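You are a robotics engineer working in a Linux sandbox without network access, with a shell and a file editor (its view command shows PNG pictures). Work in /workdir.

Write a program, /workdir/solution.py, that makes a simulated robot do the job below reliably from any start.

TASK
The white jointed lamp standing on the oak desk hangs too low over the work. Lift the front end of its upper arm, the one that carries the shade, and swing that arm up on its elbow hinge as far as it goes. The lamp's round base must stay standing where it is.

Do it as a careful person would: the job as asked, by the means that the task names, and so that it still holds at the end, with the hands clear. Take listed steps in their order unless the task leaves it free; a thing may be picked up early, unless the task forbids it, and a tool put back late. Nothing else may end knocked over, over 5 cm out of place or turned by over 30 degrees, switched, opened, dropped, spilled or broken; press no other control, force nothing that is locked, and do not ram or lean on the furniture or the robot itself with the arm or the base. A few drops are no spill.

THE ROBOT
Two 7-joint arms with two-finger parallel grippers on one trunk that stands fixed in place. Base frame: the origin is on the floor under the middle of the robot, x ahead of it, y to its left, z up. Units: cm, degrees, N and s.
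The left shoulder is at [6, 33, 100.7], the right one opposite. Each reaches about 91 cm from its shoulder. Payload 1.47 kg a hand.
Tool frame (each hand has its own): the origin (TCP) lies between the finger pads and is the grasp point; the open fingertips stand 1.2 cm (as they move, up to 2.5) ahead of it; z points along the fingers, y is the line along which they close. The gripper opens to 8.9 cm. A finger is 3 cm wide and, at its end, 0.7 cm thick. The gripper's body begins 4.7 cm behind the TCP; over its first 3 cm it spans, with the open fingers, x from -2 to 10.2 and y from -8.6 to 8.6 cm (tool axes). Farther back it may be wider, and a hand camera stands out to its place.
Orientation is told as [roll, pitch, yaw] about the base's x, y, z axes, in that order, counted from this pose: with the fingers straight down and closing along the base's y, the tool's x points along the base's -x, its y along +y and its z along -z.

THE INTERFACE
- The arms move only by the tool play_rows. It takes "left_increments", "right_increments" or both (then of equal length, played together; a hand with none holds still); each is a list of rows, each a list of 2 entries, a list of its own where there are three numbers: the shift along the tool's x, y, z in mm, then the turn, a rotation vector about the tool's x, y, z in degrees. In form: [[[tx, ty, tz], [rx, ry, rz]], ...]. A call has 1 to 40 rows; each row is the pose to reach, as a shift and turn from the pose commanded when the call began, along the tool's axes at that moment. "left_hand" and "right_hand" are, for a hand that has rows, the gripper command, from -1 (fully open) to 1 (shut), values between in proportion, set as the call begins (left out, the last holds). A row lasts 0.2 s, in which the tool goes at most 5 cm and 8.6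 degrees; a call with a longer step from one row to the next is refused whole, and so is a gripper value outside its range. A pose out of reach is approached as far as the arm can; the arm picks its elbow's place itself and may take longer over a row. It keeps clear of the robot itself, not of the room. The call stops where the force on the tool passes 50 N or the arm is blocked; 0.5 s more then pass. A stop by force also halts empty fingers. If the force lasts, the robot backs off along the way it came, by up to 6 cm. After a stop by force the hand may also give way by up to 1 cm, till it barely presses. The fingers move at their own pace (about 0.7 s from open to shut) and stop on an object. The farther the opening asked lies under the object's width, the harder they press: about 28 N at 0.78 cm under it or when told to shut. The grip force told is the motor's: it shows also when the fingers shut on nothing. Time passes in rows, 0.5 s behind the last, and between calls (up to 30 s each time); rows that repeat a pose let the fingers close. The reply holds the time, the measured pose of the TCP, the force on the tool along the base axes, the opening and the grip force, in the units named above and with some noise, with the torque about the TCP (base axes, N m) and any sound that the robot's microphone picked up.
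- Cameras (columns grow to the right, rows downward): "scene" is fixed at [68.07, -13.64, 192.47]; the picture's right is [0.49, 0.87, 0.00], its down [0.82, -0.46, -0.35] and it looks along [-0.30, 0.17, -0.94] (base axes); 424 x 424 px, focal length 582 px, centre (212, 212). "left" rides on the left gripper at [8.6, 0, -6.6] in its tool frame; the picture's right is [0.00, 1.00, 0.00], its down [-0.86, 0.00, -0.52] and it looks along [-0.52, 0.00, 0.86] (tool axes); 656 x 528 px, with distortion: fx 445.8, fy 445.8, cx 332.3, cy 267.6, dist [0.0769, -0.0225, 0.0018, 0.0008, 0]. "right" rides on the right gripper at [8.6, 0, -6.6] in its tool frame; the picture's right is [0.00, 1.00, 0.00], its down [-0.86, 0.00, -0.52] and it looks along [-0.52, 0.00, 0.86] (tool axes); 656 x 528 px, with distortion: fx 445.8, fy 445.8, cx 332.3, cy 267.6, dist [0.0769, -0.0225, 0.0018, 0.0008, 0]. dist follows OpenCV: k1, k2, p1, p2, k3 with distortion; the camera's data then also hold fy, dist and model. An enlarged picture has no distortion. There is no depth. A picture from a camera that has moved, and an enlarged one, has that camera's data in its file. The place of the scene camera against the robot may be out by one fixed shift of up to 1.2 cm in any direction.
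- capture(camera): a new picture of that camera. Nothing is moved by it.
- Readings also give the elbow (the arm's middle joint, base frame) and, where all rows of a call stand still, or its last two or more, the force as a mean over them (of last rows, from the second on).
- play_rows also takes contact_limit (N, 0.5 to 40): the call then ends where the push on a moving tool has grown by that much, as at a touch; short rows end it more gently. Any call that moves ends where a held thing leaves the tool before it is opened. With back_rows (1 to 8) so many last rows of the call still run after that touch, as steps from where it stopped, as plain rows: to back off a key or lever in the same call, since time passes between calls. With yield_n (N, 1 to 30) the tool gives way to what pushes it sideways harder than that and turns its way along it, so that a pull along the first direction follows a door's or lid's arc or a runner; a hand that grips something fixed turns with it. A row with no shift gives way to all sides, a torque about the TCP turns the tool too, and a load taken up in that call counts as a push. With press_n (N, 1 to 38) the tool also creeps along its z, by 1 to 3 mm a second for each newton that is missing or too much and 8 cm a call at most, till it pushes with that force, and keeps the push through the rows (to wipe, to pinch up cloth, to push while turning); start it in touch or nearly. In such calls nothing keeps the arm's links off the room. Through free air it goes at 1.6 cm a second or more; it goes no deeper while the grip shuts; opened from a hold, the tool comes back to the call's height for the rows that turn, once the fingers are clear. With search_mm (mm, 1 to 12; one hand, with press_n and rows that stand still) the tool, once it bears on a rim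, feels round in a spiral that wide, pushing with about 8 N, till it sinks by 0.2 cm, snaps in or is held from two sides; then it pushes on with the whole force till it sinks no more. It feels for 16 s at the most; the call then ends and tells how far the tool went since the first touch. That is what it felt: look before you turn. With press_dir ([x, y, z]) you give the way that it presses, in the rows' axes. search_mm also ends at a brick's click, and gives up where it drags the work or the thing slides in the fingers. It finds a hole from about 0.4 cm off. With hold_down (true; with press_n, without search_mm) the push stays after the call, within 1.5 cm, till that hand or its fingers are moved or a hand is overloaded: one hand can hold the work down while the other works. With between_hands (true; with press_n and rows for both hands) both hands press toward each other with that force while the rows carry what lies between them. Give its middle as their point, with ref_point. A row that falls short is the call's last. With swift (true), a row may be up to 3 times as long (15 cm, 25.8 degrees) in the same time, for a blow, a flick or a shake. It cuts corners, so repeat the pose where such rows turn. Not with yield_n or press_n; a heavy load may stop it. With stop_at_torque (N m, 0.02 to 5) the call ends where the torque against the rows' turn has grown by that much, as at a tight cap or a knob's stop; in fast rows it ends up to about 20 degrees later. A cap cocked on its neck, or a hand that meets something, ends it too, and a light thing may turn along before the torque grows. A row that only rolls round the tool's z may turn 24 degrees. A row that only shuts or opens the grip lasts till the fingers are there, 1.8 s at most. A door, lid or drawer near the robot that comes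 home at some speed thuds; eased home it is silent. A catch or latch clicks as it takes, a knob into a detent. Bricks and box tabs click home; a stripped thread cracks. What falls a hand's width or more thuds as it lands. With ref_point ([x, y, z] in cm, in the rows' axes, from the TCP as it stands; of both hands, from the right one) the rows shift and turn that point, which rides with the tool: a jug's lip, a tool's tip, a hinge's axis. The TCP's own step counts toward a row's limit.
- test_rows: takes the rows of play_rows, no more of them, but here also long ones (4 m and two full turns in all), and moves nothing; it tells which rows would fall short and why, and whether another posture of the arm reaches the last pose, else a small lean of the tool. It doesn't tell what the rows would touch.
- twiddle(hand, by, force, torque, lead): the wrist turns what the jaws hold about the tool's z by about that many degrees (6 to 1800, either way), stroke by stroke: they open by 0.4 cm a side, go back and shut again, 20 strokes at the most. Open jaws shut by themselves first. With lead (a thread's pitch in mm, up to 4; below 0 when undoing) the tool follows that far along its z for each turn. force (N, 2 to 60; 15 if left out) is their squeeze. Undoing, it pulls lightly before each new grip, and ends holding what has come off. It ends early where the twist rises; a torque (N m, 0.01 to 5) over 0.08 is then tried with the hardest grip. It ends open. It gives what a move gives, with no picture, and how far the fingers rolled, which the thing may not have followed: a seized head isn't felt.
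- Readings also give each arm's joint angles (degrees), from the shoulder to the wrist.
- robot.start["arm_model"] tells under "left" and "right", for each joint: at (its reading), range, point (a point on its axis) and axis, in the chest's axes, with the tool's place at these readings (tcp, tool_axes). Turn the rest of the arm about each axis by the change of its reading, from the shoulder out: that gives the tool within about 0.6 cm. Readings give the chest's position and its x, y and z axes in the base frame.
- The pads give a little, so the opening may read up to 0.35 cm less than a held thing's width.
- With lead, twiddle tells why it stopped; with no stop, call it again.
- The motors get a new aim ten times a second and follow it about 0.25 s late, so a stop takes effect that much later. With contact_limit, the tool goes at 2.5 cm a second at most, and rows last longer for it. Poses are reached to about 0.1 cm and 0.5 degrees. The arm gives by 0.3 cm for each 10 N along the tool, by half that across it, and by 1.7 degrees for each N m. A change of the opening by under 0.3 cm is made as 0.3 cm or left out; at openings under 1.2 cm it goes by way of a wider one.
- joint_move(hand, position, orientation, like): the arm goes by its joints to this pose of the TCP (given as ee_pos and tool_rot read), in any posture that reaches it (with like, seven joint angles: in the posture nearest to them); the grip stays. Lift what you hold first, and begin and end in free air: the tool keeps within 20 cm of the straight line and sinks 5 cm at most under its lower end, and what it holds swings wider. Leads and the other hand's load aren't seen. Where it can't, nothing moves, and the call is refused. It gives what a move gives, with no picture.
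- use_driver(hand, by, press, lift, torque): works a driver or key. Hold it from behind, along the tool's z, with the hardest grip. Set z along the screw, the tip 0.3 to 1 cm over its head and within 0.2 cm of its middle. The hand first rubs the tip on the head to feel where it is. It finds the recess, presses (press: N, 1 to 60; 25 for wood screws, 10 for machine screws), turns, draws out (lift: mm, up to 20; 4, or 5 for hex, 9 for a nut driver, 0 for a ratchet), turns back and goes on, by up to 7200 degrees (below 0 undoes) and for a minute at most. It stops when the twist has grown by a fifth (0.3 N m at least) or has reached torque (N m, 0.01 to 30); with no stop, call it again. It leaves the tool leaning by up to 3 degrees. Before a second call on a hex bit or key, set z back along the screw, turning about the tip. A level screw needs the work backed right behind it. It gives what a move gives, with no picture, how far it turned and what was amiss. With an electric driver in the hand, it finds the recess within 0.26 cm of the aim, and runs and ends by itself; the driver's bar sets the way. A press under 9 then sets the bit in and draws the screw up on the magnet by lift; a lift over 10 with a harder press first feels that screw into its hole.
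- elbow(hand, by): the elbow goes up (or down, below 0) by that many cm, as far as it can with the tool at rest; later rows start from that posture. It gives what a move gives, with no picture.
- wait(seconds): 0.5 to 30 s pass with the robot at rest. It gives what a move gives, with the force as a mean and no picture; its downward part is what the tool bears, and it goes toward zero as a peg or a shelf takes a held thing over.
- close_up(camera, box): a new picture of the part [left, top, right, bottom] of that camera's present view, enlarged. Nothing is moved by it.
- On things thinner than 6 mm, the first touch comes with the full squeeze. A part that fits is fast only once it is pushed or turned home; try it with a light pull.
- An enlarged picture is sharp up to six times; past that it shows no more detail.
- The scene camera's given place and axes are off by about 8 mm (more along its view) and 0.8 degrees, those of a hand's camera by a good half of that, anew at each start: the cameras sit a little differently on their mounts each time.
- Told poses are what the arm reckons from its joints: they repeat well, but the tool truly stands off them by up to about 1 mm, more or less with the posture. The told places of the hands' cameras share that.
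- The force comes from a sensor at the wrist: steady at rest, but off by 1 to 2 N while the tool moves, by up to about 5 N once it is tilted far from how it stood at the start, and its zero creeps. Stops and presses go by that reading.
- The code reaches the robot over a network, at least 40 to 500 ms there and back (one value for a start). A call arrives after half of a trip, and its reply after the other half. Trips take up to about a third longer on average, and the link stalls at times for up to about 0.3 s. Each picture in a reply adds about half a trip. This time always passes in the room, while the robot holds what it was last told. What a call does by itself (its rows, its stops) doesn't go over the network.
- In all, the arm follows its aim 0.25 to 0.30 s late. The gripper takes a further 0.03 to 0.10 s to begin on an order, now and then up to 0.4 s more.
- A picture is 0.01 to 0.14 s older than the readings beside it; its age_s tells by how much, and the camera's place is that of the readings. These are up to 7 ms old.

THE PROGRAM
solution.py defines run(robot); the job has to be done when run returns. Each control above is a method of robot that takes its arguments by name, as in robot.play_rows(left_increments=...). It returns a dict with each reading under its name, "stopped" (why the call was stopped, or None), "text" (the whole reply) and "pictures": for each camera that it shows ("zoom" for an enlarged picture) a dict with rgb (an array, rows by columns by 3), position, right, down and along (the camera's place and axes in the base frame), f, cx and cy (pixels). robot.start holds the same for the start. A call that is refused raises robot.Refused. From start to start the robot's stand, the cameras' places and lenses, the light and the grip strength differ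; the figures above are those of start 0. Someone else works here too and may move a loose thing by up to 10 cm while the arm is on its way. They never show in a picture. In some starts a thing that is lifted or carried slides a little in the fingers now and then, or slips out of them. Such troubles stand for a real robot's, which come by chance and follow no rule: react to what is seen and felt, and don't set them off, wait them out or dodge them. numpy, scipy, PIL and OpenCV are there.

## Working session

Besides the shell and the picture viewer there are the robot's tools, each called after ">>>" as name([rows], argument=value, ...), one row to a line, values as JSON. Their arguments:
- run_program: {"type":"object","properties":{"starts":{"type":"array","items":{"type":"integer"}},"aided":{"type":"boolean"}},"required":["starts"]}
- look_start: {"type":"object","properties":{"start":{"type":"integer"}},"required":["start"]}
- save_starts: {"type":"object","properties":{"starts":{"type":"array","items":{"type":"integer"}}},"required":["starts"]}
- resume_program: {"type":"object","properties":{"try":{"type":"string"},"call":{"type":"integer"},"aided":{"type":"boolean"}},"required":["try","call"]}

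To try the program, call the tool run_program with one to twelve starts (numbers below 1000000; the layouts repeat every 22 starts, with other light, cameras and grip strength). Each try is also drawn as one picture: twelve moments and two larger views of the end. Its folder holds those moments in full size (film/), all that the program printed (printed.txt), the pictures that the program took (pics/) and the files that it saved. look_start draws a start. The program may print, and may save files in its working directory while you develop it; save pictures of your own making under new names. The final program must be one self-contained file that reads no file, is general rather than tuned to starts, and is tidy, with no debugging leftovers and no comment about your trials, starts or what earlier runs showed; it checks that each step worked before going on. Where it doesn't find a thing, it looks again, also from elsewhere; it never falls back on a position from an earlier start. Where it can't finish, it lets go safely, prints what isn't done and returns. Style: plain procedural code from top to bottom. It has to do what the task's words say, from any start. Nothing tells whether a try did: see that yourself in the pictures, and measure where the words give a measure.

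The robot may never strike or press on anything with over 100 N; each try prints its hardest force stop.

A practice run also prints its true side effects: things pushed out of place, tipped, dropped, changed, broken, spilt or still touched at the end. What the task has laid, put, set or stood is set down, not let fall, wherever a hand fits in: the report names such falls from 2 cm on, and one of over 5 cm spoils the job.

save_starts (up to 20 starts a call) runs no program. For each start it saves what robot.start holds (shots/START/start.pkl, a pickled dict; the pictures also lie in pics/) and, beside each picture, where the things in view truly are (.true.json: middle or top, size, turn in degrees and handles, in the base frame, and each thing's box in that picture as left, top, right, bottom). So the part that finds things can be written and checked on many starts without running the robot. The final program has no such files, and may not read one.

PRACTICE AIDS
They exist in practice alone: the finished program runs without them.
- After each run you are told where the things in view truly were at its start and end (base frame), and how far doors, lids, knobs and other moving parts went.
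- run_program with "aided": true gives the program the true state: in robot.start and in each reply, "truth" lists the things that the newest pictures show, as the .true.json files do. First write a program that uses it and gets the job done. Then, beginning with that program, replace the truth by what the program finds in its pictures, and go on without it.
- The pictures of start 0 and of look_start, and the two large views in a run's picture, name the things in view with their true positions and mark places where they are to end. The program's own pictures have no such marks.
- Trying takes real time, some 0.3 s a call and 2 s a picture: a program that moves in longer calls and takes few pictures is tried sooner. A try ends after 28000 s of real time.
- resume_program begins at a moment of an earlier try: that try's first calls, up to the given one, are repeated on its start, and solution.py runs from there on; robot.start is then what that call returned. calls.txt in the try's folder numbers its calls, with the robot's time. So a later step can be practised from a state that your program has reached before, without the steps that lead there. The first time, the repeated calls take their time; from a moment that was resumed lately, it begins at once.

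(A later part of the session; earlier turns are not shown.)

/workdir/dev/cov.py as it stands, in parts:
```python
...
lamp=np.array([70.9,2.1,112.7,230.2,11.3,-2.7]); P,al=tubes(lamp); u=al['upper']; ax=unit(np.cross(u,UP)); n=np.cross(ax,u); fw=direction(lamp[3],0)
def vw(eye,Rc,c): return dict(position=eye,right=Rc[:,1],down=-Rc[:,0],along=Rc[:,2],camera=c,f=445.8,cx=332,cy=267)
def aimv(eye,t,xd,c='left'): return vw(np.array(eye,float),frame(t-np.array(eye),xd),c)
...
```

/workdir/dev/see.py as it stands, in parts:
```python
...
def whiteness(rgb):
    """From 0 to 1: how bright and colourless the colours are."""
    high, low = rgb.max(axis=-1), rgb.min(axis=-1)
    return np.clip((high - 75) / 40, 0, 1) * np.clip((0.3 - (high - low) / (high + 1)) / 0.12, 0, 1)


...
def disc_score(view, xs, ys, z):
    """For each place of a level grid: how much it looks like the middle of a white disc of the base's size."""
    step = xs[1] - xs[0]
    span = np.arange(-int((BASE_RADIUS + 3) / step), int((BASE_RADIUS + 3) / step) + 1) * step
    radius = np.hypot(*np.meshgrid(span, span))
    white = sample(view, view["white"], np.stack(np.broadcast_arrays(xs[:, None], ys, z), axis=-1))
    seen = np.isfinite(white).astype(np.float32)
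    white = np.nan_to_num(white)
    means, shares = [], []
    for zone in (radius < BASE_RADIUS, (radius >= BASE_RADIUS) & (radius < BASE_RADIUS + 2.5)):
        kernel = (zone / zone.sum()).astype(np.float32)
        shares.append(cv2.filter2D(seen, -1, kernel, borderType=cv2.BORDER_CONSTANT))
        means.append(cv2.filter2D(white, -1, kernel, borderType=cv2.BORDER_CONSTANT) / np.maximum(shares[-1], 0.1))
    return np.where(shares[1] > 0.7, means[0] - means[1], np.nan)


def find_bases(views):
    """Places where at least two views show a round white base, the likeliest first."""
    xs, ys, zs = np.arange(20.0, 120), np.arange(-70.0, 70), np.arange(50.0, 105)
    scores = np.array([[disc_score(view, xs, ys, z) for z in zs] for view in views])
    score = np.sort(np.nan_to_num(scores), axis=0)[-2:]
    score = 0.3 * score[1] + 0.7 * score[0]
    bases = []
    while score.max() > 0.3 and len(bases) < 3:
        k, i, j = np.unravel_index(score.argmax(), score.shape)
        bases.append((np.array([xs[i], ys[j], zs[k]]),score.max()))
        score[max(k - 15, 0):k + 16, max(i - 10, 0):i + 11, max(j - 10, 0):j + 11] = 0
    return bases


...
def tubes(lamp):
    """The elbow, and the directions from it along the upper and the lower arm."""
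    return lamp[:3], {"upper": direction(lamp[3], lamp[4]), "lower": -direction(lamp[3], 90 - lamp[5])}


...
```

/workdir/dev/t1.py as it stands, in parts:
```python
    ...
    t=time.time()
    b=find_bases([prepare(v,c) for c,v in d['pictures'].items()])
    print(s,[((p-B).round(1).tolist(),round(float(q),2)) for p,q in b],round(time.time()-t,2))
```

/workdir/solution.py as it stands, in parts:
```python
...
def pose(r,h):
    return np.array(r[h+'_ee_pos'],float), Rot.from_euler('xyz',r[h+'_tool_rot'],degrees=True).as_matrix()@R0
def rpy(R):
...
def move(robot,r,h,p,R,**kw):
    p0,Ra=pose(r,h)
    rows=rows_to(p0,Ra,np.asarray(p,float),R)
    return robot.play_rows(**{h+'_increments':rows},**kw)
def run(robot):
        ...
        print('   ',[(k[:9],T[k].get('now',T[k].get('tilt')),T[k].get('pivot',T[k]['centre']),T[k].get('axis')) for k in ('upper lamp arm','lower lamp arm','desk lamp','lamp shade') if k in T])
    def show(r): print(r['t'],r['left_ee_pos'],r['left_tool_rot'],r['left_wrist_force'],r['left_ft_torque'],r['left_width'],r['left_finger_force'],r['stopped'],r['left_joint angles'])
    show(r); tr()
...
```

View /workdir/dev/m.png

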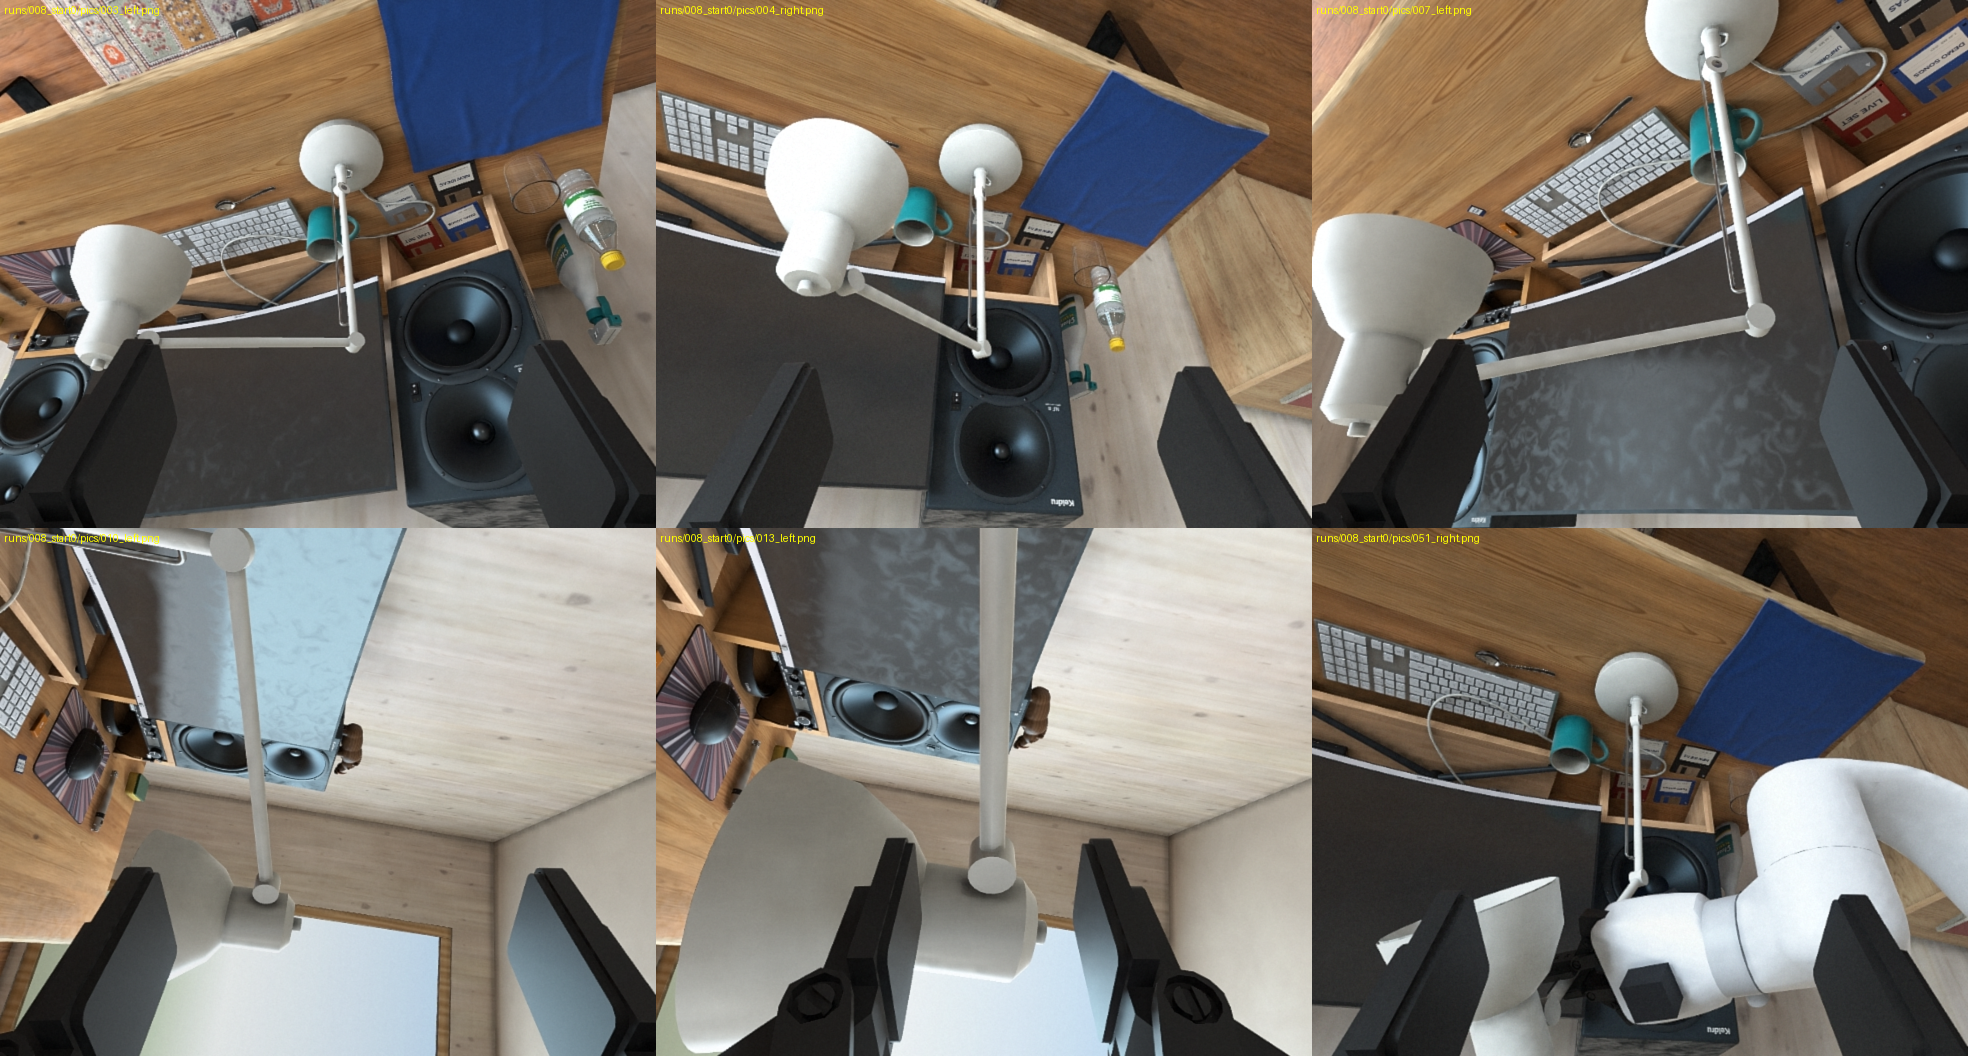

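```bash
cd /workdir; cat > dev/main.py <<'EOF'
"""Swings the upper arm of the white desk lamp up on its elbow hinge, as far as it goes.

One hand takes the arm's tube near the shade from the side and turns it about the elbow until it
follows no more. The other hand's camera watches the base. Units: cm, degrees, N and N m.
A lamp's pose is [x, y, z of the elbow, heading and rise of the upper arm, lean of the lower arm].
A hand's pose is (position of the TCP, matrix whose columns are the tool's axes).
"""
import cv2
import numpy as np
from scipy.optimize import least_squares
from scipy.spatial.transform import Rotation

UP = np.array([0.0, 0.0, 1.0])

# The robot.
SHOULDERS = {"left": np.array([6.0, 33.0, 100.7]), "right": np.array([6.0, -33.0, 100.7])}
FINGERS_DOWN = np.diag([-1.0, 1.0, -1.0])
CAMERA_PLACE = np.array([8.6, 0.0, -6.6])
CAMERA_TILT = Rotation.from_euler("y", 31.2, degrees=True).as_matrix()
LEVEL_POSTURES = ([0, -10, 45, 145, 0, -50, 95], [-54, 39, 121, 151, 32, -63, 47], None)
OUTLOOKS = ([20, 17, 142], [14, 26, 148], [24, 20, 132])
SEARCH_GAZES = ([70, 0, 95], [60, 35, 95], [60, -35, 95])
STILL = [[0, 0, 0], [0, 0, 0]]

# The lamp's build.
BASE_RADIUS = 7.8
POST = 8.5
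LOWER_ARM = 30.0
UPPER_ARM = 25.5
TUBE_RADIUS = 0.58
BARE_SPANS = {"upper": (2.5, 22.0), "lower": (2.5, 26.0)}

# The job.
GRIP_FROM_ELBOW = 19.5
AJAR = -0.2
NEAR = 9.0
CLEAR = 20.0
SWING_STEP = 1.0
ATTEMPTS = 4


# ---------------------------------------------------------------- geometry

def unit(v):
    return v / np.linalg.norm(v, axis=-1, keepdims=True)


def direction(heading, rise):
    """The unit vector with this heading and this rise over the level."""
    heading, rise = np.broadcast_arrays(np.radians(heading), np.radians(rise))
    return np.stack([np.cos(rise) * np.cos(heading), np.cos(rise) * np.sin(heading), np.sin(rise)], axis=-1)


def frame(z, x):
    """Axes with this z, and with their x as near to the given one as can be."""
    y = unit(np.cross(z, x))
    return np.column_stack([np.cross(y, unit(z)), y, unit(z)])


def tubes(lamp):
    """The elbow, and the directions from it along the upper and the lower arm."""
    return lamp[:3], {"upper": direction(lamp[3], lamp[4]), "lower": -direction(lamp[3], 90 - lamp[5])}


def hinge_axis(lamp):
    """The elbow's axis; a positive turn about it lifts the shade."""
    return direction(lamp[3] - 90, 0)


def near_side(lamp):
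    """The level direction across the lamp's arms that points to the robot's side of them."""
    return -np.sign(hinge_axis(lamp) @ lamp[:3]) * hinge_axis(lamp)


def grip_pose(lamp, rise, back=0.0):
    """The hand's pose on the upper arm at this rise, or so far back from it: fingers over and under the tube."""
    along, side = direction(lamp[3], rise), near_side(lamp)
    return lamp[:3] + GRIP_FROM_ELBOW * along + back * side, frame(-side, -along)


def looking_pose(eye, target, top):
    """The hand's pose that puts its camera at the eye, looking at the target."""
    axes = frame(target - eye, top) @ CAMERA_TILT
    return eye - axes @ CAMERA_PLACE, axes


# ---------------------------------------------------------------- seeing

def whiteness(rgb):
    """From 0 to 1: how bright and colourless the colours are."""
    high, low = rgb.max(axis=-1), rgb.min(axis=-1)
    return np.clip((high - 75) / 40, 0, 1) * np.clip((0.3 - (high - low) / (high + 1)) / 0.12, 0, 1)


def view_of(reply, camera):
    smooth = cv2.GaussianBlur(reply["pictures"][camera]["rgb"].astype(np.float32), (0, 0), 0.7)
    return dict(reply["pictures"][camera], camera=camera, smooth=smooth, white=whiteness(smooth))


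def look(robot, camera):
    return view_of(robot.capture(camera=camera), camera)


def sample(view, image, points):
    """The image's values where the view shows this grid of points; NaN outside the picture."""
    ray = points - view["position"]
    depth = np.maximum(ray @ view["along"], 1e-3)
    x, y = ray @ view["right"] / depth, ray @ view["down"] / depth
    k1, k2, p1, p2, k3 = view.get("dist", np.zeros(5))
    r2 = x * x + y * y
    gain = 1 + r2 * (k1 + r2 * (k2 + r2 * k3))
    col = view["cx"] + view["f"] * (x * gain + 2 * p1 * x * y + p2 * (r2 + 2 * x * x))
    row = view["cy"] + view.get("fy", view["f"]) * (y * gain + 2 * p2 * x * y + p1 * (r2 + 2 * y * y))
    col, row = (np.where(r2 < 1.5, v - 0.5, -10).astype(np.float32) for v in (col, row))
    return cv2.remap(image, col, row, cv2.INTER_LINEAR, borderValue=(np.nan,) * 4)


def disc_score(view, xs, ys, z):
    """For each place of a level grid: how much it looks like the middle of a white disc of the base's size."""
    step = xs[1] - xs[0]
    cells = int((BASE_RADIUS + 3) / step)
    radius = step * np.hypot(*np.mgrid[-cells:cells + 1, -cells:cells + 1])
    white = sample(view, view["white"], np.stack(np.broadcast_arrays(xs[:, None], ys, z), axis=-1))
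    means = []
    for zone in (radius < BASE_RADIUS, (radius >= BASE_RADIUS) & (radius < BASE_RADIUS + 2.5)):
        kernel = (zone / zone.sum()).astype(np.float32)
        seen, total = (cv2.filter2D(layer.astype(np.float32), -1, kernel, borderType=cv2.BORDER_CONSTANT)
                       for layer in (np.isfinite(white), np.nan_to_num(white)))
        means.append(total / np.maximum(seen, 0.1))
    return np.where(seen > 0.7, means[0] - means[1], 0.0)


def find_bases(views):
    """Places where at least two views show a round white base, the likeliest first."""
    xs, ys, zs = np.arange(20.0, 120), np.arange(-70.0, 70), np.arange(50.0, 105)
    scores = np.sort([[disc_score(view, xs, ys, z) for z in zs] for view in views], axis=0)
    score = 0.3 * scores[-1] + 0.7 * scores[-2]
    bases = []
    while score.max() > 0.3 and len(bases) < 3:
        k, i, j = np.unravel_index(score.argmax(), score.shape)
        bases.append(np.array([xs[i], ys[j], zs[k]]))
        score[max(k - 15, 0):k + 16, max(i - 10, 0):i + 11, max(j - 10, 0):j + 11] = 0
    return bases


def base_place(view, base):
    """Where one view shows the base's middle, at the height and within 12 cm of the given place."""
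    span = np.arange(-23, 23, 0.25)
    xs, ys = base[0] + span, base[1] + span
    score = disc_score(view, xs, ys, base[2]) * (np.hypot(span[:, None], span) < 12)
    if score.max() < 0.4:
        raise RuntimeError("the lamp's base is out of sight")
    weight = np.maximum(score - (score.max() - 0.08), 0)
    return np.array([weight.sum(axis=1) @ xs / weight.sum(), weight.sum(axis=0) @ ys / weight.sum(), base[2]])


def guess_lamp(views, base):
    """How well a lamp on this base covers white in the views, from 0 to 1, and its rough pose."""
    grid = np.meshgrid(np.arange(0, 360, 3.0), np.arange(-21, 70, 3.0), np.arange(-6, 21, 3.0))
    heading, rise, lean = (angles.reshape(-1, 1) for angles in grid)
    lower, upper = direction(heading, 90 - lean), direction(heading, rise)
    elbow = base + POST * UP + LOWER_ARM * lower
    shares = np.linspace(0.1, 0.9, 10)[:, None]
    shade = elbow + (UPPER_ARM + 2.5) * upper + 7 * direction(heading, rise - 90)
    score = np.zeros(len(elbow))
    for view in views:
        size = max(int(view["f"] / np.linalg.norm(base + LOWER_ARM * UP - view["position"])), 1)
        thin = cv2.morphologyEx(view["white"], cv2.MORPH_TOPHAT, np.ones((3 * size, 3 * size)))
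        thin = 1.7 * cv2.GaussianBlur(thin, (0, 0), 0.8 * size)
        for image, points in ((thin, elbow + shares * UPPER_ARM * upper),
                              (thin, elbow - shares * LOWER_ARM * lower),
                              (view["white"], shade + 4.5 * np.vstack([np.eye(3), -np.eye(3)]))):
            values = sample(view, image, points.reshape(len(grid[0]), -1, 3))
            score += np.nan_to_num(values).reshape(len(elbow), -1).mean(axis=1) / (3 * len(views))
    best = score.argmax()
    return score[best], np.r_[elbow[best, 0], heading[best], rise[best], lean[best]]


def best_line(strength, ends, shifts):
    """The straight line down a strip, its ends shifted by any of the shifts, that gathers most strength."""
    first, last = (cols.ravel() for cols in np.meshgrid(ends[0] + shifts, ends[1] + shifts))
    total = sum(np.interp(first + share * (last - first), np.arange(len(row)), row)
                for share, row in zip(np.linspace(0, 1, len(strength)), strength))
    best = total.argmax()
    return np.array([first[best], last[best]]), total[best] / len(strength)


def find_tube(view, start, end, reach):
    """Two points that the view shows on the middle of a tube within reach of the given line, or None."""
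    line = np.linspace(start, end, 60)
    across = unit(np.cross(end - start, start - view["position"]))
    step = max(0.015, 0.5 * np.linalg.norm(line[30] - view["position"]) / view["f"])
    line = line[np.isfinite(sample(view, view["white"], np.stack([line - across, line + across], 1))).all(axis=1)]
    if len(line) < 20:
        return None
    offsets = np.arange(-reach - 2 * TUBE_RADIUS, reach + 2 * TUBE_RADIUS, step)
    strip = sample(view, view["smooth"], line[:, None] + offsets[:, None] * across)
    edge = np.nan_to_num(np.linalg.norm(np.gradient(cv2.GaussianBlur(strip, (9, 1), 1.2), axis=1), axis=2))
    edge = edge / (edge + 6)
    half = int(round(TUBE_RADIUS / step))
    wide = cv2.dilate(edge, np.ones((1, 2 * max(half // 10, 1) + 1)))
    white_bar = np.sqrt(np.roll(wide, half, axis=1) * np.roll(wide, -half, axis=1)) * np.nan_to_num(whiteness(strip))
    ends, strength = best_line(white_bar, [-offsets[0] / step] * 2, np.arange(-reach / step, reach / step, 1.5))
    if strength < 0.25:
        return None
    shifts = np.linspace(-1, 1, 41) * max(3, half / 5)
    sides = [best_line(edge, ends + sign * half, shifts)[0] for sign in (-1, 1)]
    return line[[0, -1]] + (offsets[0] + step * np.mean(sides, axis=0))[:, None] * across


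def sight(view, lamp, reach):
    """The tubes that the view shows within reach of this lamp's, each as (view, name, two points)."""
    elbow, along = tubes(lamp)
    found = [(view, name, find_tube(view, elbow + first * along[name], elbow + last * along[name], reach))
             for name, (first, last) in BARE_SPANS.items()]
    return [sighting for sighting in found if sighting[2] is not None]


def fit_lamp(lamp, sightings):
    """The pose that agrees best with the sightings, and its worst miss. The cameras' mounts are fitted too."""
    def misses(x):
        elbow, along = tubes(x[:6])
        out = []
        for view, name, points in sightings:
            mount = x[6:12] if view["camera"] == "left" else x[12:]
            axes = np.array([view["right"], view["down"], view["along"]])
            eye = view["position"] + 0.28 * mount[:3] @ axes
            rays = Rotation.from_rotvec(0.27 * mount[3:] @ axes, degrees=True).apply(points - view["position"])
            out.extend(unit(np.cross(rays, along[name])) @ (elbow - eye))
        return np.array(out)

    x = least_squares(lambda x: np.r_[misses(x) / 0.06, x[6:], (x[:6] - lamp) / 10], np.r_[lamp, np.zeros(12)]).x
    return x[:6], np.abs(misses(x)).max(initial=0)


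def tube_ahead(robot, hand, distance, reach):
    """The rise of the tube that lies this far ahead of the TCP, and its offset along the tool's y."""
    reply = robot.capture(camera=hand)
    position, axes = pose(reply, hand)
    points = find_tube(view_of(reply, hand), position + axes @ [8, 0, distance], position + axes @ [2, 0, distance],
                       reach)
    if points is None:
        raise RuntimeError("the upper arm isn't seen in front of the hand")
    return np.degrees(np.arcsin(unit(points[1] - points[0]) @ UP)), (points[1] - position) @ axes[:, 1]


# ---------------------------------------------------------------- moving

def pose(reply, hand):
    turn = Rotation.from_euler("xyz", reply[hand + "_tool_rot"], degrees=True).as_matrix()
    return np.array(reply[hand + "_ee_pos"]), turn @ FINGERS_DOWN


def present_pose(robot, hand):
    return pose(robot.wait(seconds=0.5), hand)


def row_between(start, goal):
    """The shift (mm) and the turn from one pose to another, in the first one's axes."""
    turn = Rotation.from_matrix(start[1].T @ goal[1]).as_rotvec(degrees=True)
    return np.array([10 * start[1].T @ (goal[0] - start[0]), turn])


def play(robot, hand, rows, grip=None, **options):
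    if grip is not None:
        options[hand + "_hand"] = grip
    reply = robot.play_rows(**{hand + "_increments": np.asarray(rows, float).tolist()}, **options)
    if reply["stopped"]:
        raise RuntimeError(f"the {hand} hand was stopped: {reply['stopped']}")
    return reply


def move(robot, hand, goal, **options):
    """Moves the hand straight to the pose and tells whether it got there."""
    whole = row_between(present_pose(robot, hand), goal)
    count = int(max(np.linalg.norm(whole, axis=1) / [30, 6])) + 1
    reply = play(robot, hand, [whole * k / count for k in range(1, count + 1)], **options)
    return all(np.linalg.norm(row_between(pose(reply, hand), goal), axis=1) < [4, 2])


def change_posture(robot, hand, goal, like):
    orientation = Rotation.from_matrix(goal[1] @ FINGERS_DOWN).as_euler("xyz", degrees=True)
    options = {} if like is None else {"like": list(like)}
    reply = robot.joint_move(hand=hand, position=goal[0].tolist(), orientation=orientation.tolist(), **options)
    if reply["stopped"]:
        raise RuntimeError(f"the {hand} arm was stopped: {reply['stopped']}")


def turn_about_elbow(robot, hand, hold, angle):
    """Turns the hand about the lamp's elbow; gives the reply and the moment with which it lifts the arm."""
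    turn = Rotation.from_rotvec(angle * hold["axis"], degrees=True)
    row = [10 * (hold["pivot"] - turn.apply(hold["pivot"])), angle * hold["axis"]]
    reply = play(robot, hand, [row] * 3)
    axes = pose(reply, hand)[1]
    force = axes.T @ (np.array(reply[hand + "_mean force"]) - hold["idle force"])
    torque = axes.T @ (np.array(reply[hand + "_ft_torque"]) - hold["idle torque"])
    return reply, (np.cross(hold["pivot"] / 100, force) - torque) @ hold["axis"]


# ---------------------------------------------------------------- the steps

def find_lamp(robot, bases):
    """Looks with both hands, from other places if need be. Gives the lamp's pose, its base and the sightings."""
    for outlook in OUTLOOKS:
        for gaze in [base + 0.9 * LOWER_ARM * UP for base in bases[:1]] + list(SEARCH_GAZES):
            for hand, shoulder in SHOULDERS.items():
                eye = np.array(outlook) * [1, np.sign(shoulder[1]), 1]
                move(robot, hand, looking_pose(eye, np.array(gaze), -UP))
            views = [look(robot, camera) for camera in ("left", "right", "scene")]
            bases = find_bases(views)
            for base in bases:
                score, lamp = guess_lamp(views, base)
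                if score < 0.6:
                    continue
                for reach in (3, 1):
                    sightings = sight(views[0], lamp, reach) + sight(views[1], lamp, reach)
                    lamp, miss = fit_lamp(lamp, sightings)
                if len(sightings) == 4 and miss < 0.2:
                    return lamp, base, sightings
    raise RuntimeError("the lamp isn't found")


def measure_again(robot, hand, lamp, sightings):
    """Adds what the hand sees from where it is to the sightings, and gives the lamp's better pose."""
    seen = sight(look(robot, hand), lamp, 1.5)
    sightings.extend(seen)
    lamp, miss = fit_lamp(lamp, sightings)
    if miss > 0.2 or "upper" not in [name for _, name, _ in seen]:
        raise RuntimeError("the lamp's arm isn't where it was seen before")
    return lamp


def waiting_pose(lamp):
    """A pose well to the side of the elbow, from which the camera sees both tubes."""
    side = near_side(lamp)
    return lamp[:3] + 22 * side + 6 * UP, frame(-side, -direction(lamp[3], 10))


def come_beside(robot, hand, lamp, sightings):
    """Brings the hand beside the upper arm, in a posture that reaches the whole swing, measuring on the way."""
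    ahead = direction(lamp[3], 0)
    target = lamp[:3] + 7 * ahead - 6 * UP
    move(robot, hand, looking_pose(target + 33 * near_side(lamp) + 17 * UP, target, ahead - UP))
    lamp = measure_again(robot, hand, lamp, sightings)
    for like in LEVEL_POSTURES:
        try:
            change_posture(robot, hand, waiting_pose(lamp), like)
        except robot.Refused:
            continue
        lamp = measure_again(robot, hand, lamp, sightings)
        way = [grip_pose(lamp, lamp[4], NEAR)] + [grip_pose(lamp, rise) for rise in np.linspace(lamp[4], 60, 11)]
        start = present_pose(robot, hand)
        rows = [row_between(start, goal).tolist() for goal in way]
        if "every row is in reach" in robot.test_rows(**{hand + "_increments": rows})["text"]:
            if move(robot, hand, way[0], grip=AJAR):
                return measure_again(robot, hand, lamp, sightings)
    raise RuntimeError("the lamp's arm is out of reach")


def check_base(robot, camera, base):
    shift = np.linalg.norm(base_place(look(robot, camera), base) - base)
    if shift > 1:
        raise RuntimeError(f"the lamp's base has moved by {shift:.1f} cm")


def reach_in(robot, hand, lamp):
    """Slides the open fingers over the tube. Gives the elbow in the tool's axes and the sensor's idle readings."""
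    if not move(robot, hand, grip_pose(lamp, lamp[4]), contact_limit=4):
        raise RuntimeError("the hand fell short of the lamp's arm")
    reply = robot.wait(seconds=1)
    rise, offset = tube_ahead(robot, hand, 0, 1.2)
    if abs(offset) > 0.7 or abs(rise - lamp[4]) > 3:
        raise RuntimeError("the lamp's arm isn't midway between the fingers")
    position, axes = pose(reply, hand)
    return {"pivot": axes.T @ (lamp[:3] - position), "axis": axes.T @ hinge_axis(lamp),
            "idle force": np.array(reply[hand + "_wrist_force"]), "idle torque": np.array(reply[hand + "_ft_torque"])}


def swing_up(robot, hand, hold):
    """Grips the tube and turns it up step by step, till it stays behind the hand. Gives its rise at the stop."""
    reply = play(robot, hand, [STILL] * 5, grip=1)
    rises = []
    for _ in range(int(90 / SWING_STEP)):
        if abs(reply[hand + "_width"] - 2 * TUBE_RADIUS) > 0.35:
            raise RuntimeError("the tube isn't firmly in the fingers")
        reply, moment = turn_about_elbow(robot, hand, hold, SWING_STEP)
        rises.append(tube_ahead(robot, hand, 0, 0.8)[0])
        note("swing", len(rises), rises[-1], len(rises) - rises[-1] + rises[0] - 1, moment)
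        if len(rises) >= 44:
            return rises[-1]
    raise RuntimeError("the hinge's stop wasn't felt")


def ease_off(robot, hand, hold):
    """Turns back just so far that the hinge, not the hand, bears the arm."""
    for _ in range(10):
        moment = turn_about_elbow(robot, hand, hold, -0.5)[1]
        note("ease", moment, *tube_ahead(robot, hand, 0, 0.8))
        if moment < 0.6:
            break


def draw_back(robot, hand):
    """Opens the fingers and draws them straight off the tube."""
    play(robot, hand, [STILL] * 4, grip=AJAR)
    note("open", *tube_ahead(robot, hand, 0, 1.5))
    position, axes = present_pose(robot, hand)
    move(robot, hand, (position - 5 * axes[:, 2], axes), contact_limit=3)
    move(robot, hand, (position - CLEAR * axes[:, 2], axes))


def run(robot):
    bases = find_bases([view_of(robot.start, camera) for camera in robot.start["pictures"]])
    lamp, base, sightings = find_lamp(robot, bases)
    note("found", *lamp, *base)
    hand, watcher = sorted(SHOULDERS, key=lambda h: -unit(SHOULDERS[h] - lamp[:3]) @ near_side(lamp))
    base = base_place(look(robot, watcher), base)
    lamp = come_beside(robot, hand, lamp, sightings)
    note("measured", *lamp, len(sightings), fit_lamp(lamp, sightings)[1])
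    note("base", *(base_place(look(robot, watcher), base) - base))
    hold = reach_in(robot, hand, lamp)
    note("base", *(base_place(look(robot, watcher), base) - base))
    top = swing_up(robot, hand, hold)
    ease_off(robot, hand, hold)
    draw_back(robot, hand)
    note("end", top, *tube_ahead(robot, hand, CLEAR, 2))
    note("base", *(base_place(look(robot, watcher), base) - base))
EOF
cat > dev/wrap.py <<'EOF'


# ================= practice wrapper
import pickle, traceback
def note(tag, *v):
    print("   >>", tag, " ".join(f"{x:.2f}" for x in v))
class Proxy:
    def __init__(s, robot):
        s.r = robot; s.start = robot.start; s.Refused = robot.Refused; s.log = []; s.n = 0
    def __getattr__(s, name):
        f = getattr(s.r, name)
        def call(**kw):
            s.n += 1
            HOOK(s, name, kw)
            q = f(**kw)
            s.log.append((name, kw, q))
            h = "right" if "right_increments" in kw or kw.get("hand") == "right" else "left"
            if name == "test_rows":
                print(s.n, name, q["text"])
            elif name == "capture":
                if "truth" in q:
                    T = {t["name"]: t for t in q["truth"]}
                    print(s.n, "cap", kw["camera"], [(k[:5], T[k].get("now", T[k].get("tilt")), T[k].get("pivot", T[k]["centre"])) for k in ("upper lamp arm", "lower lamp arm", "desk lamp") if k in T])
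            elif name != "wait":
                print(s.n, name[:5], h[0], q["t"], q[h + "_ee_pos"], q[h + "_tool_rot"], "F", q.get(h + "_mean force", q[h + "_wrist_force"]), "T", q[h + "_ft_torque"], q[h + "_width"], q[h + "_finger_force"], q["stopped"], np.round(q[h + "_joint angles"]).astype(int).tolist())
            return q
        return call
def HOOK(s, name, kw):
    pass
_run = run
def run(robot):
    p = Proxy(robot)
    try:
        _run(p)
    except Exception:
        traceback.print_exc(); print(traceback.format_exc())
    pickle.dump((robot.start, p.log), open("log.pkl", "wb"))
EOF
cat dev/main.py dev/wrap.py > solution.py; python - <<'EOF'
import sys,pickle,glob,time; sys.path.insert(0,'dev')
from main import *
np.set_printoptions(suppress=True,precision=2,linewidth=200)
for f in sorted(glob.glob('runs/008*/views.pkl')):
    P,S,out=pickle.load(open(f,'rb'))
    V={(t,c):view_of({'pictures':{c:v}},c) for t,c,v in out}
    t=time.time()
    ov=[V['over',c] for c in ('left','right','scene')]
    bs=find_bases(ov); gs=[guess_lamp(ov,b) for b in bs]
    lamp=gs[0][1]
    for reach in (3,1):
        si=[s for v in ov[:2] for s in sight(v,lamp,reach)]
        lamp,m=fit_lamp(lamp,si)
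    print(f,[round(g[0],2) for g in gs],lamp[:3]-P,lamp[3:],round(m,2),len(si),round(time.time()-t,1))
    b=base_place(ov[1],bs[0])
    print('   ',bs[0],b,[(t,base_place(V[t,c],b)-b) for t,c in V if c=='right'])
EOF
```

```text
runs/008_start0/views.pkl [np.float64(0.85), np.float64(0.27), np.float64(0.4)] [-0.21  0.2  -0.01] [230.83  10.56  -2.72] 0.03 4 1.4
    [69.  1. 76.] [68.84  1.22 76.  ] [('over', array([ 0., -0.,  0.])), ('near', array([-0.21, -0.19,  0.  ])), ('swing20', array([-0.13, -0.11,  0.  ])), ('swing38', array([-0.11, -0.1 ,  0.  ])), ('swing42', array([-0.14, -0.14,  0.  ])), ('end', array([-0.01, -0.02,  0.  ]))]
runs/008_start1/views.pkl [np.float64(0.81), np.float64(0.48), np.float64(0.33)] [-1.06 -0.41  0.01] [229.5   11.43  -2.56] 0.03 4 1.2
    [73.  6. 76.] [72.8   5.46 76.  ] [('over', array([-0.,  0.,  0.])), ('near', array([-0.15, -0.16,  0.  ])), ('swing20', array([-0.24, -0.28,  0.  ])), ('swing38', array([-0.2 , -0.22,  0.  ])), ('swing42', array([-0.11, -0.16,  0.  ])), ('end', array([-0.  , -0.07,  0.  ]))]
runs/008_start2/views.pkl [np.float64(0.85), np.float64(0.53), np.float64(0.36)] [-1.1  -0.03  0.71] [228.9   12.23  -3.18] 0.02 4 1.2
    [69.  6. 76.] [68.34  5.6  76.  ] [('over', array([0., 0., 0.])), ('near', array([-0.06, -0.02,  0.  ])), ('swing20', array([-0.09, -0.24,  0.  ])), ('swing38', array([-0.11, -0.26,  0.  ])), ('swing42', array([-0.01, -0.24,  0.  ])), ('end', array([-0.17, -0.33,  0.  ]))]
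runs/008_start3/views.pkl [np.float64(0.87), np.float64(0.49), np.float64(0.37)] [ 0.24 -0.14 -0.4 ] [230.15  11.33  -2.76] 0.02 4 1.2
    [69.  1. 75.] [69.26  0.65 75.  ] [('over', array([-0., -0.,  0.])), ('near', array([-0.41, -0.45,  0.  ])), ('swing20', array([-0.34, -0.4 ,  0.  ])), ('swing38', array([-0.13, -0.12,  0.  ])), ('swing42', array([-0.23, -0.23,  0.  ])), ('end', array([-0.05, -0.05,  0.  ]))]
runs/008_start4/views.pkl [np.float64(0.84), np.float64(0.41), np.float64(0.26)] [ 0.46 -0.63  0.28] [228.47  11.77  -3.13] 0.02 4 1.2
    [74.  5. 77.] [74.36  4.61 77.  ] [('over', array([-0.  ,  0.01,  0.  ])), ('near', array([-0.01, -0.  ,  0.  ])), ('swing20', array([-0.04, -0.04,  0.  ])), ('swing38', array([-0.05, -0.06,  0.  ])), ('swing42', array([ 0.07, -0.03,  0.  ])), ('end', array([-0.02, -0.09,  0.  ]))]
runs/008_start5/views.pkl [np.float64(0.85), np.float64(0.24), np.float64(0.57)] [ 0.29  0.12 -0.44] [229.27  11.49  -2.94] 0.01 4 1.2
    [70.  6. 74.] [69.11  5.69 74.  ] [('over', array([ 0., -0.,  0.])), ('near', array([-0.03, -0.02,  0.  ])), ('swing20', array([ 0.01, -0.08,  0.  ])), ('swing38', array([ 0.01, -0.1 ,  0.  ])), ('swing42', array([-0.  , -0.07,  0.  ])), ('end', array([ 0.02, -0.05,  0.  ]))]
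```

>>> run_program(starts=[0,1,2], aided=true)

```text
start 0: the program ran to its end; ended at 27 s after 23 calls; force stops 0; side effects: lamp boom was not taken as far as it goes; picture: runs/010_start0/film.png
truly, at the start (base frame, cm): upper lamp arm middle [62.9, -7.5, 115.2], turned to -0.0 degrees (shut 0.0, open 40.0); lamp button middle [52.4, -20.2, 120.9], slid to -0.0 (shut 0.0, open 0.3); lamp shade middle [52.4, -20.2, 111.3], turned to -0.0 degrees (shut 0.0, open 45.0)
truly, at the end (base frame, cm): upper lamp arm middle [62.9, -7.5, 115.2], turned to -0.0 degrees (shut 0.0, open 40.0); lamp button middle [52.4, -20.2, 120.9], slid to -0.0 (shut 0.0, open 0.3); lamp shade middle [52.4, -20.2, 111.3], turned to -0.0 degrees (shut 0.0, open 45.0); lower lamp arm middle [70.5, 1.6, 98.3], turned to 0.1 degrees (shut 0.0, open 20.0); left speaker power switch middle [93.6, 6.0, 110.4], turned to -11.0 degrees (shut -11.0, open 11.0); lamp post middle [70.0, 1.0, 80.2], turned to -0.0 degrees (shut -60.0, open 60.0); monitor screen middle [95.9, -32.0, 105.1], turned to -0.0 degrees (shut 0.0, open 12.0)
truly, parts that move: upper lamp arm turns from 0 (shut) to 40 (open) degrees: -0 at the start, -0 to -0 on the way, -0 at the end; lamp button slides from 0 (shut) to 3 (open) mm: -0 at the start, -0 to -0 on the way, -0 at the end; lamp shade turns from 0 (shut) to 45 (open) degrees: -0 at the start, -0 to -0 on the way, -0 at the end; lower lamp arm turns from 0 (shut) to 20 (open) degrees: 0.1 at the start, 0.1 to 0.1 on the way, 0.1 at the end; left speaker power switch turns from -11 (shut) to 11 (open) degrees: -11 at the start, -11 to -11 on the way, -11 at the end; lamp post turns from -60 (shut) to 60 (open) degrees: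 -0 at the start, -0 to -0 on the way, -0 at the end; monitor screen turns from 0 (shut) to 12 (open) degrees: -0 at the start, -0 to -0 on the way, -0 at the end
1, 112.7])]
10 play_ l 11.7 [50.34, 13.15, 121.4] [-43.4, -15.6, 3.4] F [2.6, 1.0, 1.2] T [0.03, 0.3, -0.28] 8.88 0.0 None [48, -20, -31, 109, 30, 63, -176]
11 cap left [('upper', -0.0, [70.9, 2.1, 112.7]), ('lower', 0.1, [70.0, 1.0, 82.7])]
12 joint l 15.5 [53.49, 15.92, 118.6] [90.0, -10.2, -129.4] F [3.3, -0.5, -2.5] T [-0.17, -0.33, -0.23] 8.88 0.1 None [0, -29, 10, 141, 126, 38, -27]
13 cap left [('upper', -0.0, [70.9, 2.1, 112.7]), ('lower', 0.1, [70.0, 1.0, 82.7])]
15 test_rows every row is in reach
17 play_ l 20.0 [51.76, -6.91, 116.48] [90.3, -11.2, -129.9] F [3.8, 0.2, -2.5] T [-0.19, -0.33, -0.35] 5.29 0.0 None [-16, -13, 55, 121, 176, 24, -65]
18 cap left [('upper', -0.0, [70.9, 2.1, 112.7]), ('lower', 0.1, [70.0, 1.0, 82.7])]
   >> measured 70.96 1.85 112.68 230.00 11.06 -2.85 9.00 0.04
19 cap right [('upper', -0.0, [70.9, 2.1, 112.7]), ('lower', 0.1, [70.0, 1.0, 82.7])]
   >> base -0.12 -0.09 0.00
21 play_ l 25.6 [58.65, -12.83, 116.39] [89.8, -11.2, -130.0] F [3.2, -0.2, -2.4] T [-0.17, -0.32, -0.25] 5.29 0.1 None [-78, -22, 113, 101, 169, 21, -48]
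23 cap left [('upper', -0.0, [70.9, 2.1, 112.7]), ('lower', 0.1, [70.0, 1.0, 82.7])]
Traceback (most recent call last):
  File "solution.py", line 461, in run
    _run(p)
    ~~~~^^^
  File "solution.py", line 421, in run
    hold = reach_in(robot, hand, lamp)
  File "solution.py", line 371, in reach_in
    rise, offset = tube_ahead(robot, hand, 0, 1.2)
                   ~~~~~~~~~~^^^^^^^^^^^^^^^^^^^^^
  File "solution.py", line 239, in tube_ahead
    position, axes = pose(reply, hand)
                     ~~~~^^^^^^^^^^^^^
  File "solution.py", line 250, in pose
    turn = Rotation.from_euler("xyz", reply[hand + "_tool_rot"], degrees=True).as_matrix()
                                      ~~~~~^^^^^^^^^^^^^^^^^^^^
KeyError: 'left_tool_rot'
Traceback (most recent call last):
  File "solution.py", line 461, in run
    _run(p)
    ~~~~^^^
  File "solution.py", line 421, in run
    hold = reach_in(robot, hand, lamp)
  File "solution.py", line 371, in reach_in
    rise, offset = tube_ahead(robot, hand, 0, 1.2)
                   ~~~~~~~~~~^^^^^^^^^^^^^^^^^^^^^
  File "solution.py", line 239, in tube_ahead
    position, axes = pose(reply, hand)
                     ~~~~^^^^^^^^^^^^^
  File "solution.py", line 250, in pose
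    turn = Rotation.from_euler("xyz", reply[hand + "_tool_rot"], degrees=True).as_matrix()
                                      ~~~~~^^^^^^^^^^^^^^^^^^^^
KeyError: 'left_tool_rot'

start 1: the program ran to its end; ended at 34 s after 23 calls; force stops 0; side effects: lamp boom was not taken as far as it goes; picture: runs/010_start1/film.png
truly, at the start (base frame, cm): upper lamp arm middle [67.9, -2.5, 115.2], turned to -0.0 degrees (shut 0.0, open 40.0); lamp button middle [57.3, -15.2, 120.9], slid to -0.0 (shut 0.0, open 0.3); lamp shade middle [57.4, -15.2, 111.3], turned to -0.0 degrees (shut 0.0, open 45.0)
truly, at the end (base frame, cm): upper lamp arm middle [67.9, -2.5, 115.2], turned to -0.0 degrees (shut 0.0, open 40.0); lamp button middle [57.3, -15.2, 120.9], slid to -0.0 (shut 0.0, open 0.3); lamp shade middle [57.4, -15.2, 111.3], turned to -0.0 degrees (shut 0.0, open 45.0); lower lamp arm middle [75.5, 6.5, 98.3], turned to 0.1 degrees (shut 0.0, open 20.0); left speaker power switch middle [98.6, 11.0, 110.4], turned to -11.0 degrees (shut -11.0, open 11.0); lamp post middle [75.0, 6.0, 80.2], turned to -0.0 degrees (shut -60.0, open 60.0); monitor screen middle [100.9, -27.0, 105.1], turned to -0.0 degrees (shut 0.0, open 12.0)
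truly, parts that move: upper lamp arm turns from 0 (shut) to 40 (open) degrees: -0 at the start, -0 to -0 on the way, -0 at the end; lamp button slides from 0 (shut) to 3 (open) mm: -0 at the start, -0 to -0 on the way, -0 at the end; lamp shade turns from 0 (shut) to 45 (open) degrees: -0 at the start, -0 to -0 on the way, -0 at the end; lower lamp arm turns from 0 (shut) to 20 (open) degrees: 0.1 at the start, 0.1 to 0.1 on the way, 0.1 at the end; left speaker power switch turns from -11 (shut) to 11 (open) degrees: -11 at the start, -11 to -11 on the way, -11 at the end; lamp post turns from -60 (shut) to 60 (open) degrees: -0 at the start, -0 to -0 on the way, -0 at the end; monitor screen turns from 0 (shut) to 12 (open) degrees: -0 at the start, -0 to -0 on the way, -0 at the end
[75.9, 7.1, 112.7])]
10 play_ l 14.3 [54.85, 18.42, 121.46] [-43.6, -15.6, 0.7] F [-0.4, 0.0, -0.2] T [-0.03, -0.04, 0.04] 8.88 0.0 None [82, -24, -66, 99, 18, 67, -175]
11 cap left [('upper', -0.0, [75.9, 7.1, 112.7]), ('lower', 0.1, [75.0, 6.0, 82.7])]
12 joint l 19.4 [58.7, 21.27, 118.54] [90.1, -10.0, -130.8] F [-0.7, -0.4, 0.0] T [-0.01, 0.01, 0.11] 8.88 0.1 None [-16, -19, 14, 134, 118, 50, -23]
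13 cap left [('upper', -0.0, [75.9, 7.1, 112.7]), ('lower', 0.1, [75.0, 6.0, 82.7])]
15 test_rows every row is in reach
17 play_ l 24.9 [56.56, -1.67, 116.43] [89.9, -11.2, -130.7] F [-0.3, 0.3, -0.3] T [-0.04, -0.02, -0.01] 5.28 0.0 None [-8, -8, 40, 120, 159, 26, -55]
18 cap left [('upper', -0.0, [75.9, 7.1, 112.7]), ('lower', 0.1, [75.0, 6.0, 82.7])]
   >> measured 75.85 6.84 112.59 229.68 11.14 -2.59 9.00 0.03
19 cap right [('upper', -0.0, [75.9, 7.1, 112.7]), ('lower', 0.1, [75.0, 6.0, 82.7])]
   >> base -0.12 -0.11 0.00
21 play_ l 31.4 [63.5, -7.73, 116.43] [90.0, -11.6, -130.3] F [-0.2, 0.2, 0.2] T [0.0, 0.01, 0.0] 5.28 0.1 None [-2, 15, 40, 98, 171, 19, -79]
23 cap left [('upper', -0.0, [75.9, 7.1, 112.7]), ('lower', 0.1, [75.0, 6.0, 82.7])]
Traceback (most recent call last):
  File "solution.py", line 461, in run
    _run(p)
    ~~~~^^^
  File "solution.py", line 421, in run
    hold = reach_in(robot, hand, lamp)
  File "solution.py", line 371, in reach_in
    rise, offset = tube_ahead(robot, hand, 0, 1.2)
                   ~~~~~~~~~~^^^^^^^^^^^^^^^^^^^^^
  File "solution.py", line 239, in tube_ahead
    position, axes = pose(reply, hand)
                     ~~~~^^^^^^^^^^^^^
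  File "solution.py", line 250, in pose
    turn = Rotation.from_euler("xyz", reply[hand + "_tool_rot"], degrees=True).as_matrix()
                                      ~~~~~^^^^^^^^^^^^^^^^^^^^
KeyError: 'left_tool_rot'
Traceback (most recent call last):
  File "solution.py", line 461, in run
    _run(p)
    ~~~~^^^
  File "solution.py", line 421, in run
    hold = reach_in(robot, hand, lamp)
  File "solution.py", line 371, in reach_in
    rise, offset = tube_ahead(robot, hand, 0, 1.2)
                   ~~~~~~~~~~^^^^^^^^^^^^^^^^^^^^^
  File "solution.py", line 239, in tube_ahead
    position, axes = pose(reply, hand)
                     ~~~~^^^^^^^^^^^^^
  File "solution.py", line 250, in pose
    turn = Rotation.from_euler("xyz", reply[hand + "_tool_rot"], degrees=True).as_matrix()
                                      ~~~~~^^^^^^^^^^^^^^^^^^^^
KeyError: 'left_tool_rot'

start 2: the program ran to its end; ended at 27 s after 23 calls; force stops 0; side effects: lamp boom was not taken as far as it goes; picture: runs/010_start2/film.png
truly, at the start (base frame, cm): upper lamp arm middle [62.9, -2.5, 115.2], turned to -0.0 degrees (shut 0.0, open 40.0); lamp button middle [52.3, -15.2, 120.9], slid to -0.0 (shut 0.0, open 0.3); lamp shade middle [52.4, -15.2, 111.3], turned to -0.0 degrees (shut 0.0, open 45.0)
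truly, at the end (base frame, cm): upper lamp arm middle [62.9, -2.5, 115.2], turned to -0.0 degrees (shut 0.0, open 40.0); lamp button middle [52.3, -15.2, 120.9], slid to -0.0 (shut 0.0, open 0.3); lamp shade middle [52.4, -15.2, 111.3], turned to -0.0 degrees (shut 0.0, open 45.0); lower lamp arm middle [70.5, 6.5, 98.3], turned to 0.1 degrees (shut 0.0, open 20.0); left speaker power switch middle [93.6, 11.0, 110.4], turned to -11.0 degrees (shut -11.0, open 11.0); lamp post middle [70.0, 6.0, 80.2], turned to -0.0 degrees (shut -60.0, open 60.0); monitor screen middle [95.9, -27.0, 105.1], turned to -0.0 degrees (shut 0.0, open 12.0)
truly, parts that move: upper lamp arm turns from 0 (shut) to 40 (open) degrees: -0 at the start, -0 to -0 on the way, -0 at the end; lamp button slides from 0 (shut) to 3 (open) mm: -0 at the start, -0 to -0 on the way, -0 at the end; lamp shade turns from 0 (shut) to 45 (open) degrees: -0 at the start, -0 to -0 on the way, -0 at the end; lower lamp arm turns from 0 (shut) to 20 (open) degrees: 0.1 at the start, 0.1 to 0.1 on the way, 0.1 at the end; left speaker power switch turns from -11 (shut) to 11 (open) degrees: -11 at the start, -11 to -11 on the way, -11 at the end; lamp post turns from -60 (shut) to 60 (open) degrees: -0 at the start, -0 to -0 on the way, -0 at the end; monitor screen turns from 0 (shut) to 12 (open) degrees: -0 at the start, -0 to -0 on the way, -0 at the end
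r', -0.0, [70.9, 7.1, 112.7])]
10 play_ l 11.5 [50.1, 18.88, 122.15] [-43.6, -15.7, 0.6] F [1.1, -0.5, 0.3] T [0.08, 0.12, -0.09] 8.88 0.0 None [63, -28, -48, 107, 20, 68, -175]
11 cap left [('upper', -0.0, [70.9, 7.1, 112.7]), ('lower', 0.1, [70.0, 6.0, 82.7])]
12 joint l 15.4 [53.66, 21.24, 118.85] [89.9, -9.9, -129.7] F [2.4, 0.6, 0.7] T [0.05, 0.07, -0.29] 8.88 0.0 None [-6, -30, 7, 142, 116, 46, -22]
13 cap left [('upper', -0.0, [70.9, 7.1, 112.7]), ('lower', 0.1, [70.0, 6.0, 82.7])]
15 test_rows every row is in reach
17 play_ l 20.1 [51.72, -1.74, 116.67] [90.2, -11.6, -129.4] F [2.4, 1.0, 1.2] T [0.1, 0.13, -0.32] 5.28 0.1 None [-8, -19, 42, 128, 165, 26, -52]
18 cap left [('upper', -0.0, [70.9, 7.1, 112.7]), ('lower', 0.1, [70.0, 6.0, 82.7])]
   >> measured 70.80 7.18 112.77 230.45 11.17 -2.94 9.00 0.04
19 cap right [('upper', -0.0, [70.9, 7.1, 112.7]), ('lower', 0.1, [70.0, 6.0, 82.7])]
   >> base 0.05 0.01 0.00
21 play_ l 25.7 [58.66, -7.52, 116.62] [90.0, -11.2, -129.5] F [2.4, 0.5, 1.3] T [0.1, 0.13, -0.27] 5.28 0.1 None [14, 4, 24, 108, 175, 22, -76]
23 cap left [('upper', -0.0, [70.9, 7.1, 112.7]), ('lower', 0.1, [70.0, 6.0, 82.7])]
Traceback (most recent call last):
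  File "solution.py", line 461, in run
    _run(p)
    ~~~~^^^
  File "solution.py", line 421, in run
    hold = reach_in(robot, hand, lamp)
  File "solution.py", line 371, in reach_in
    rise, offset = tube_ahead(robot, hand, 0, 1.2)
                   ~~~~~~~~~~^^^^^^^^^^^^^^^^^^^^^
  File "solution.py", line 239, in tube_ahead
    position, axes = pose(reply, hand)
                     ~~~~^^^^^^^^^^^^^
  File "solution.py", line 250, in pose
    turn = Rotation.from_euler("xyz", reply[hand + "_tool_rot"], degrees=True).as_matrix()
                                      ~~~~~^^^^^^^^^^^^^^^^^^^^
KeyError: 'left_tool_rot'
Traceback (most recent call last):
  File "solution.py", line 461, in run
    _run(p)
    ~~~~^^^
  File "solution.py", line 421, in run
    hold = reach_in(robot, hand, lamp)
  File "solution.py", line 371, in reach_in
    rise, offset = tube_ahead(robot, hand, 0, 1.2)
                   ~~~~~~~~~~^^^^^^^^^^^^^^^^^^^^^
  File "solution.py", line 239, in tube_ahead
    position, axes = pose(reply, hand)
                     ~~~~^^^^^^^^^^^^^
  File "solution.py", line 250, in pose
    turn = Rotation.from_euler("xyz", reply[hand + "_tool_rot"], degrees=True).as_matrix()
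                                      ~~~~~^^^^^^^^^^^^^^^^^^^^
KeyError: 'left_tool_rot'
```

```bash
cd /workdir; cat dev/main.py > solution.py; cat >> solution.py <<'EOF'

def run(robot):
    T={t['name']:t for t in robot.start['truth']}
    P=np.array(T['upper lamp arm']['pivot']); lamp=np.r_[P,230.2,11.3,-2.7]
    def J(): 
        q=robot.wait(seconds=0.5); return np.round(q['left_joint angles']).astype(int).tolist()
    for h,s in (('right',-1),('left',1)):
        move(robot,h,looking_pose(np.array([20,17*s,142.]),P-[1,1,9],-UP))
    home=present_pose(robot,'left'); jh=J(); print('home',jh)
    ahead = direction(lamp[3], 0); target = lamp[:3] + 7 * ahead - 6 * UP
    side=looking_pose(target + 33 * near_side(lamp) + 17 * UP, target, ahead - UP)
    for like in ([-54,39,121,151,32,-63,47],[100,-56,-52,150,30,-40,33],[-30,0,80,150,20,-50,50]):
        print(move(robot,'left',side),'side',J())
        try:
            change_posture(robot,'left',waiting_pose(lamp),like)
        except robot.Refused as e:
            print('refused',e); continue
        print(like,'->',J())
        print(move(robot,'left',grip_pose(lamp,11.3,9)),'near',J())
        print(move(robot,'left',waiting_pose(lamp)),'wait',J())
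        try:
            change_posture(robot,'left',home,jh); print('home',J())
        except robot.Refused as e:
            print('refused',e); break
EOF
```

```text
(no output)
```

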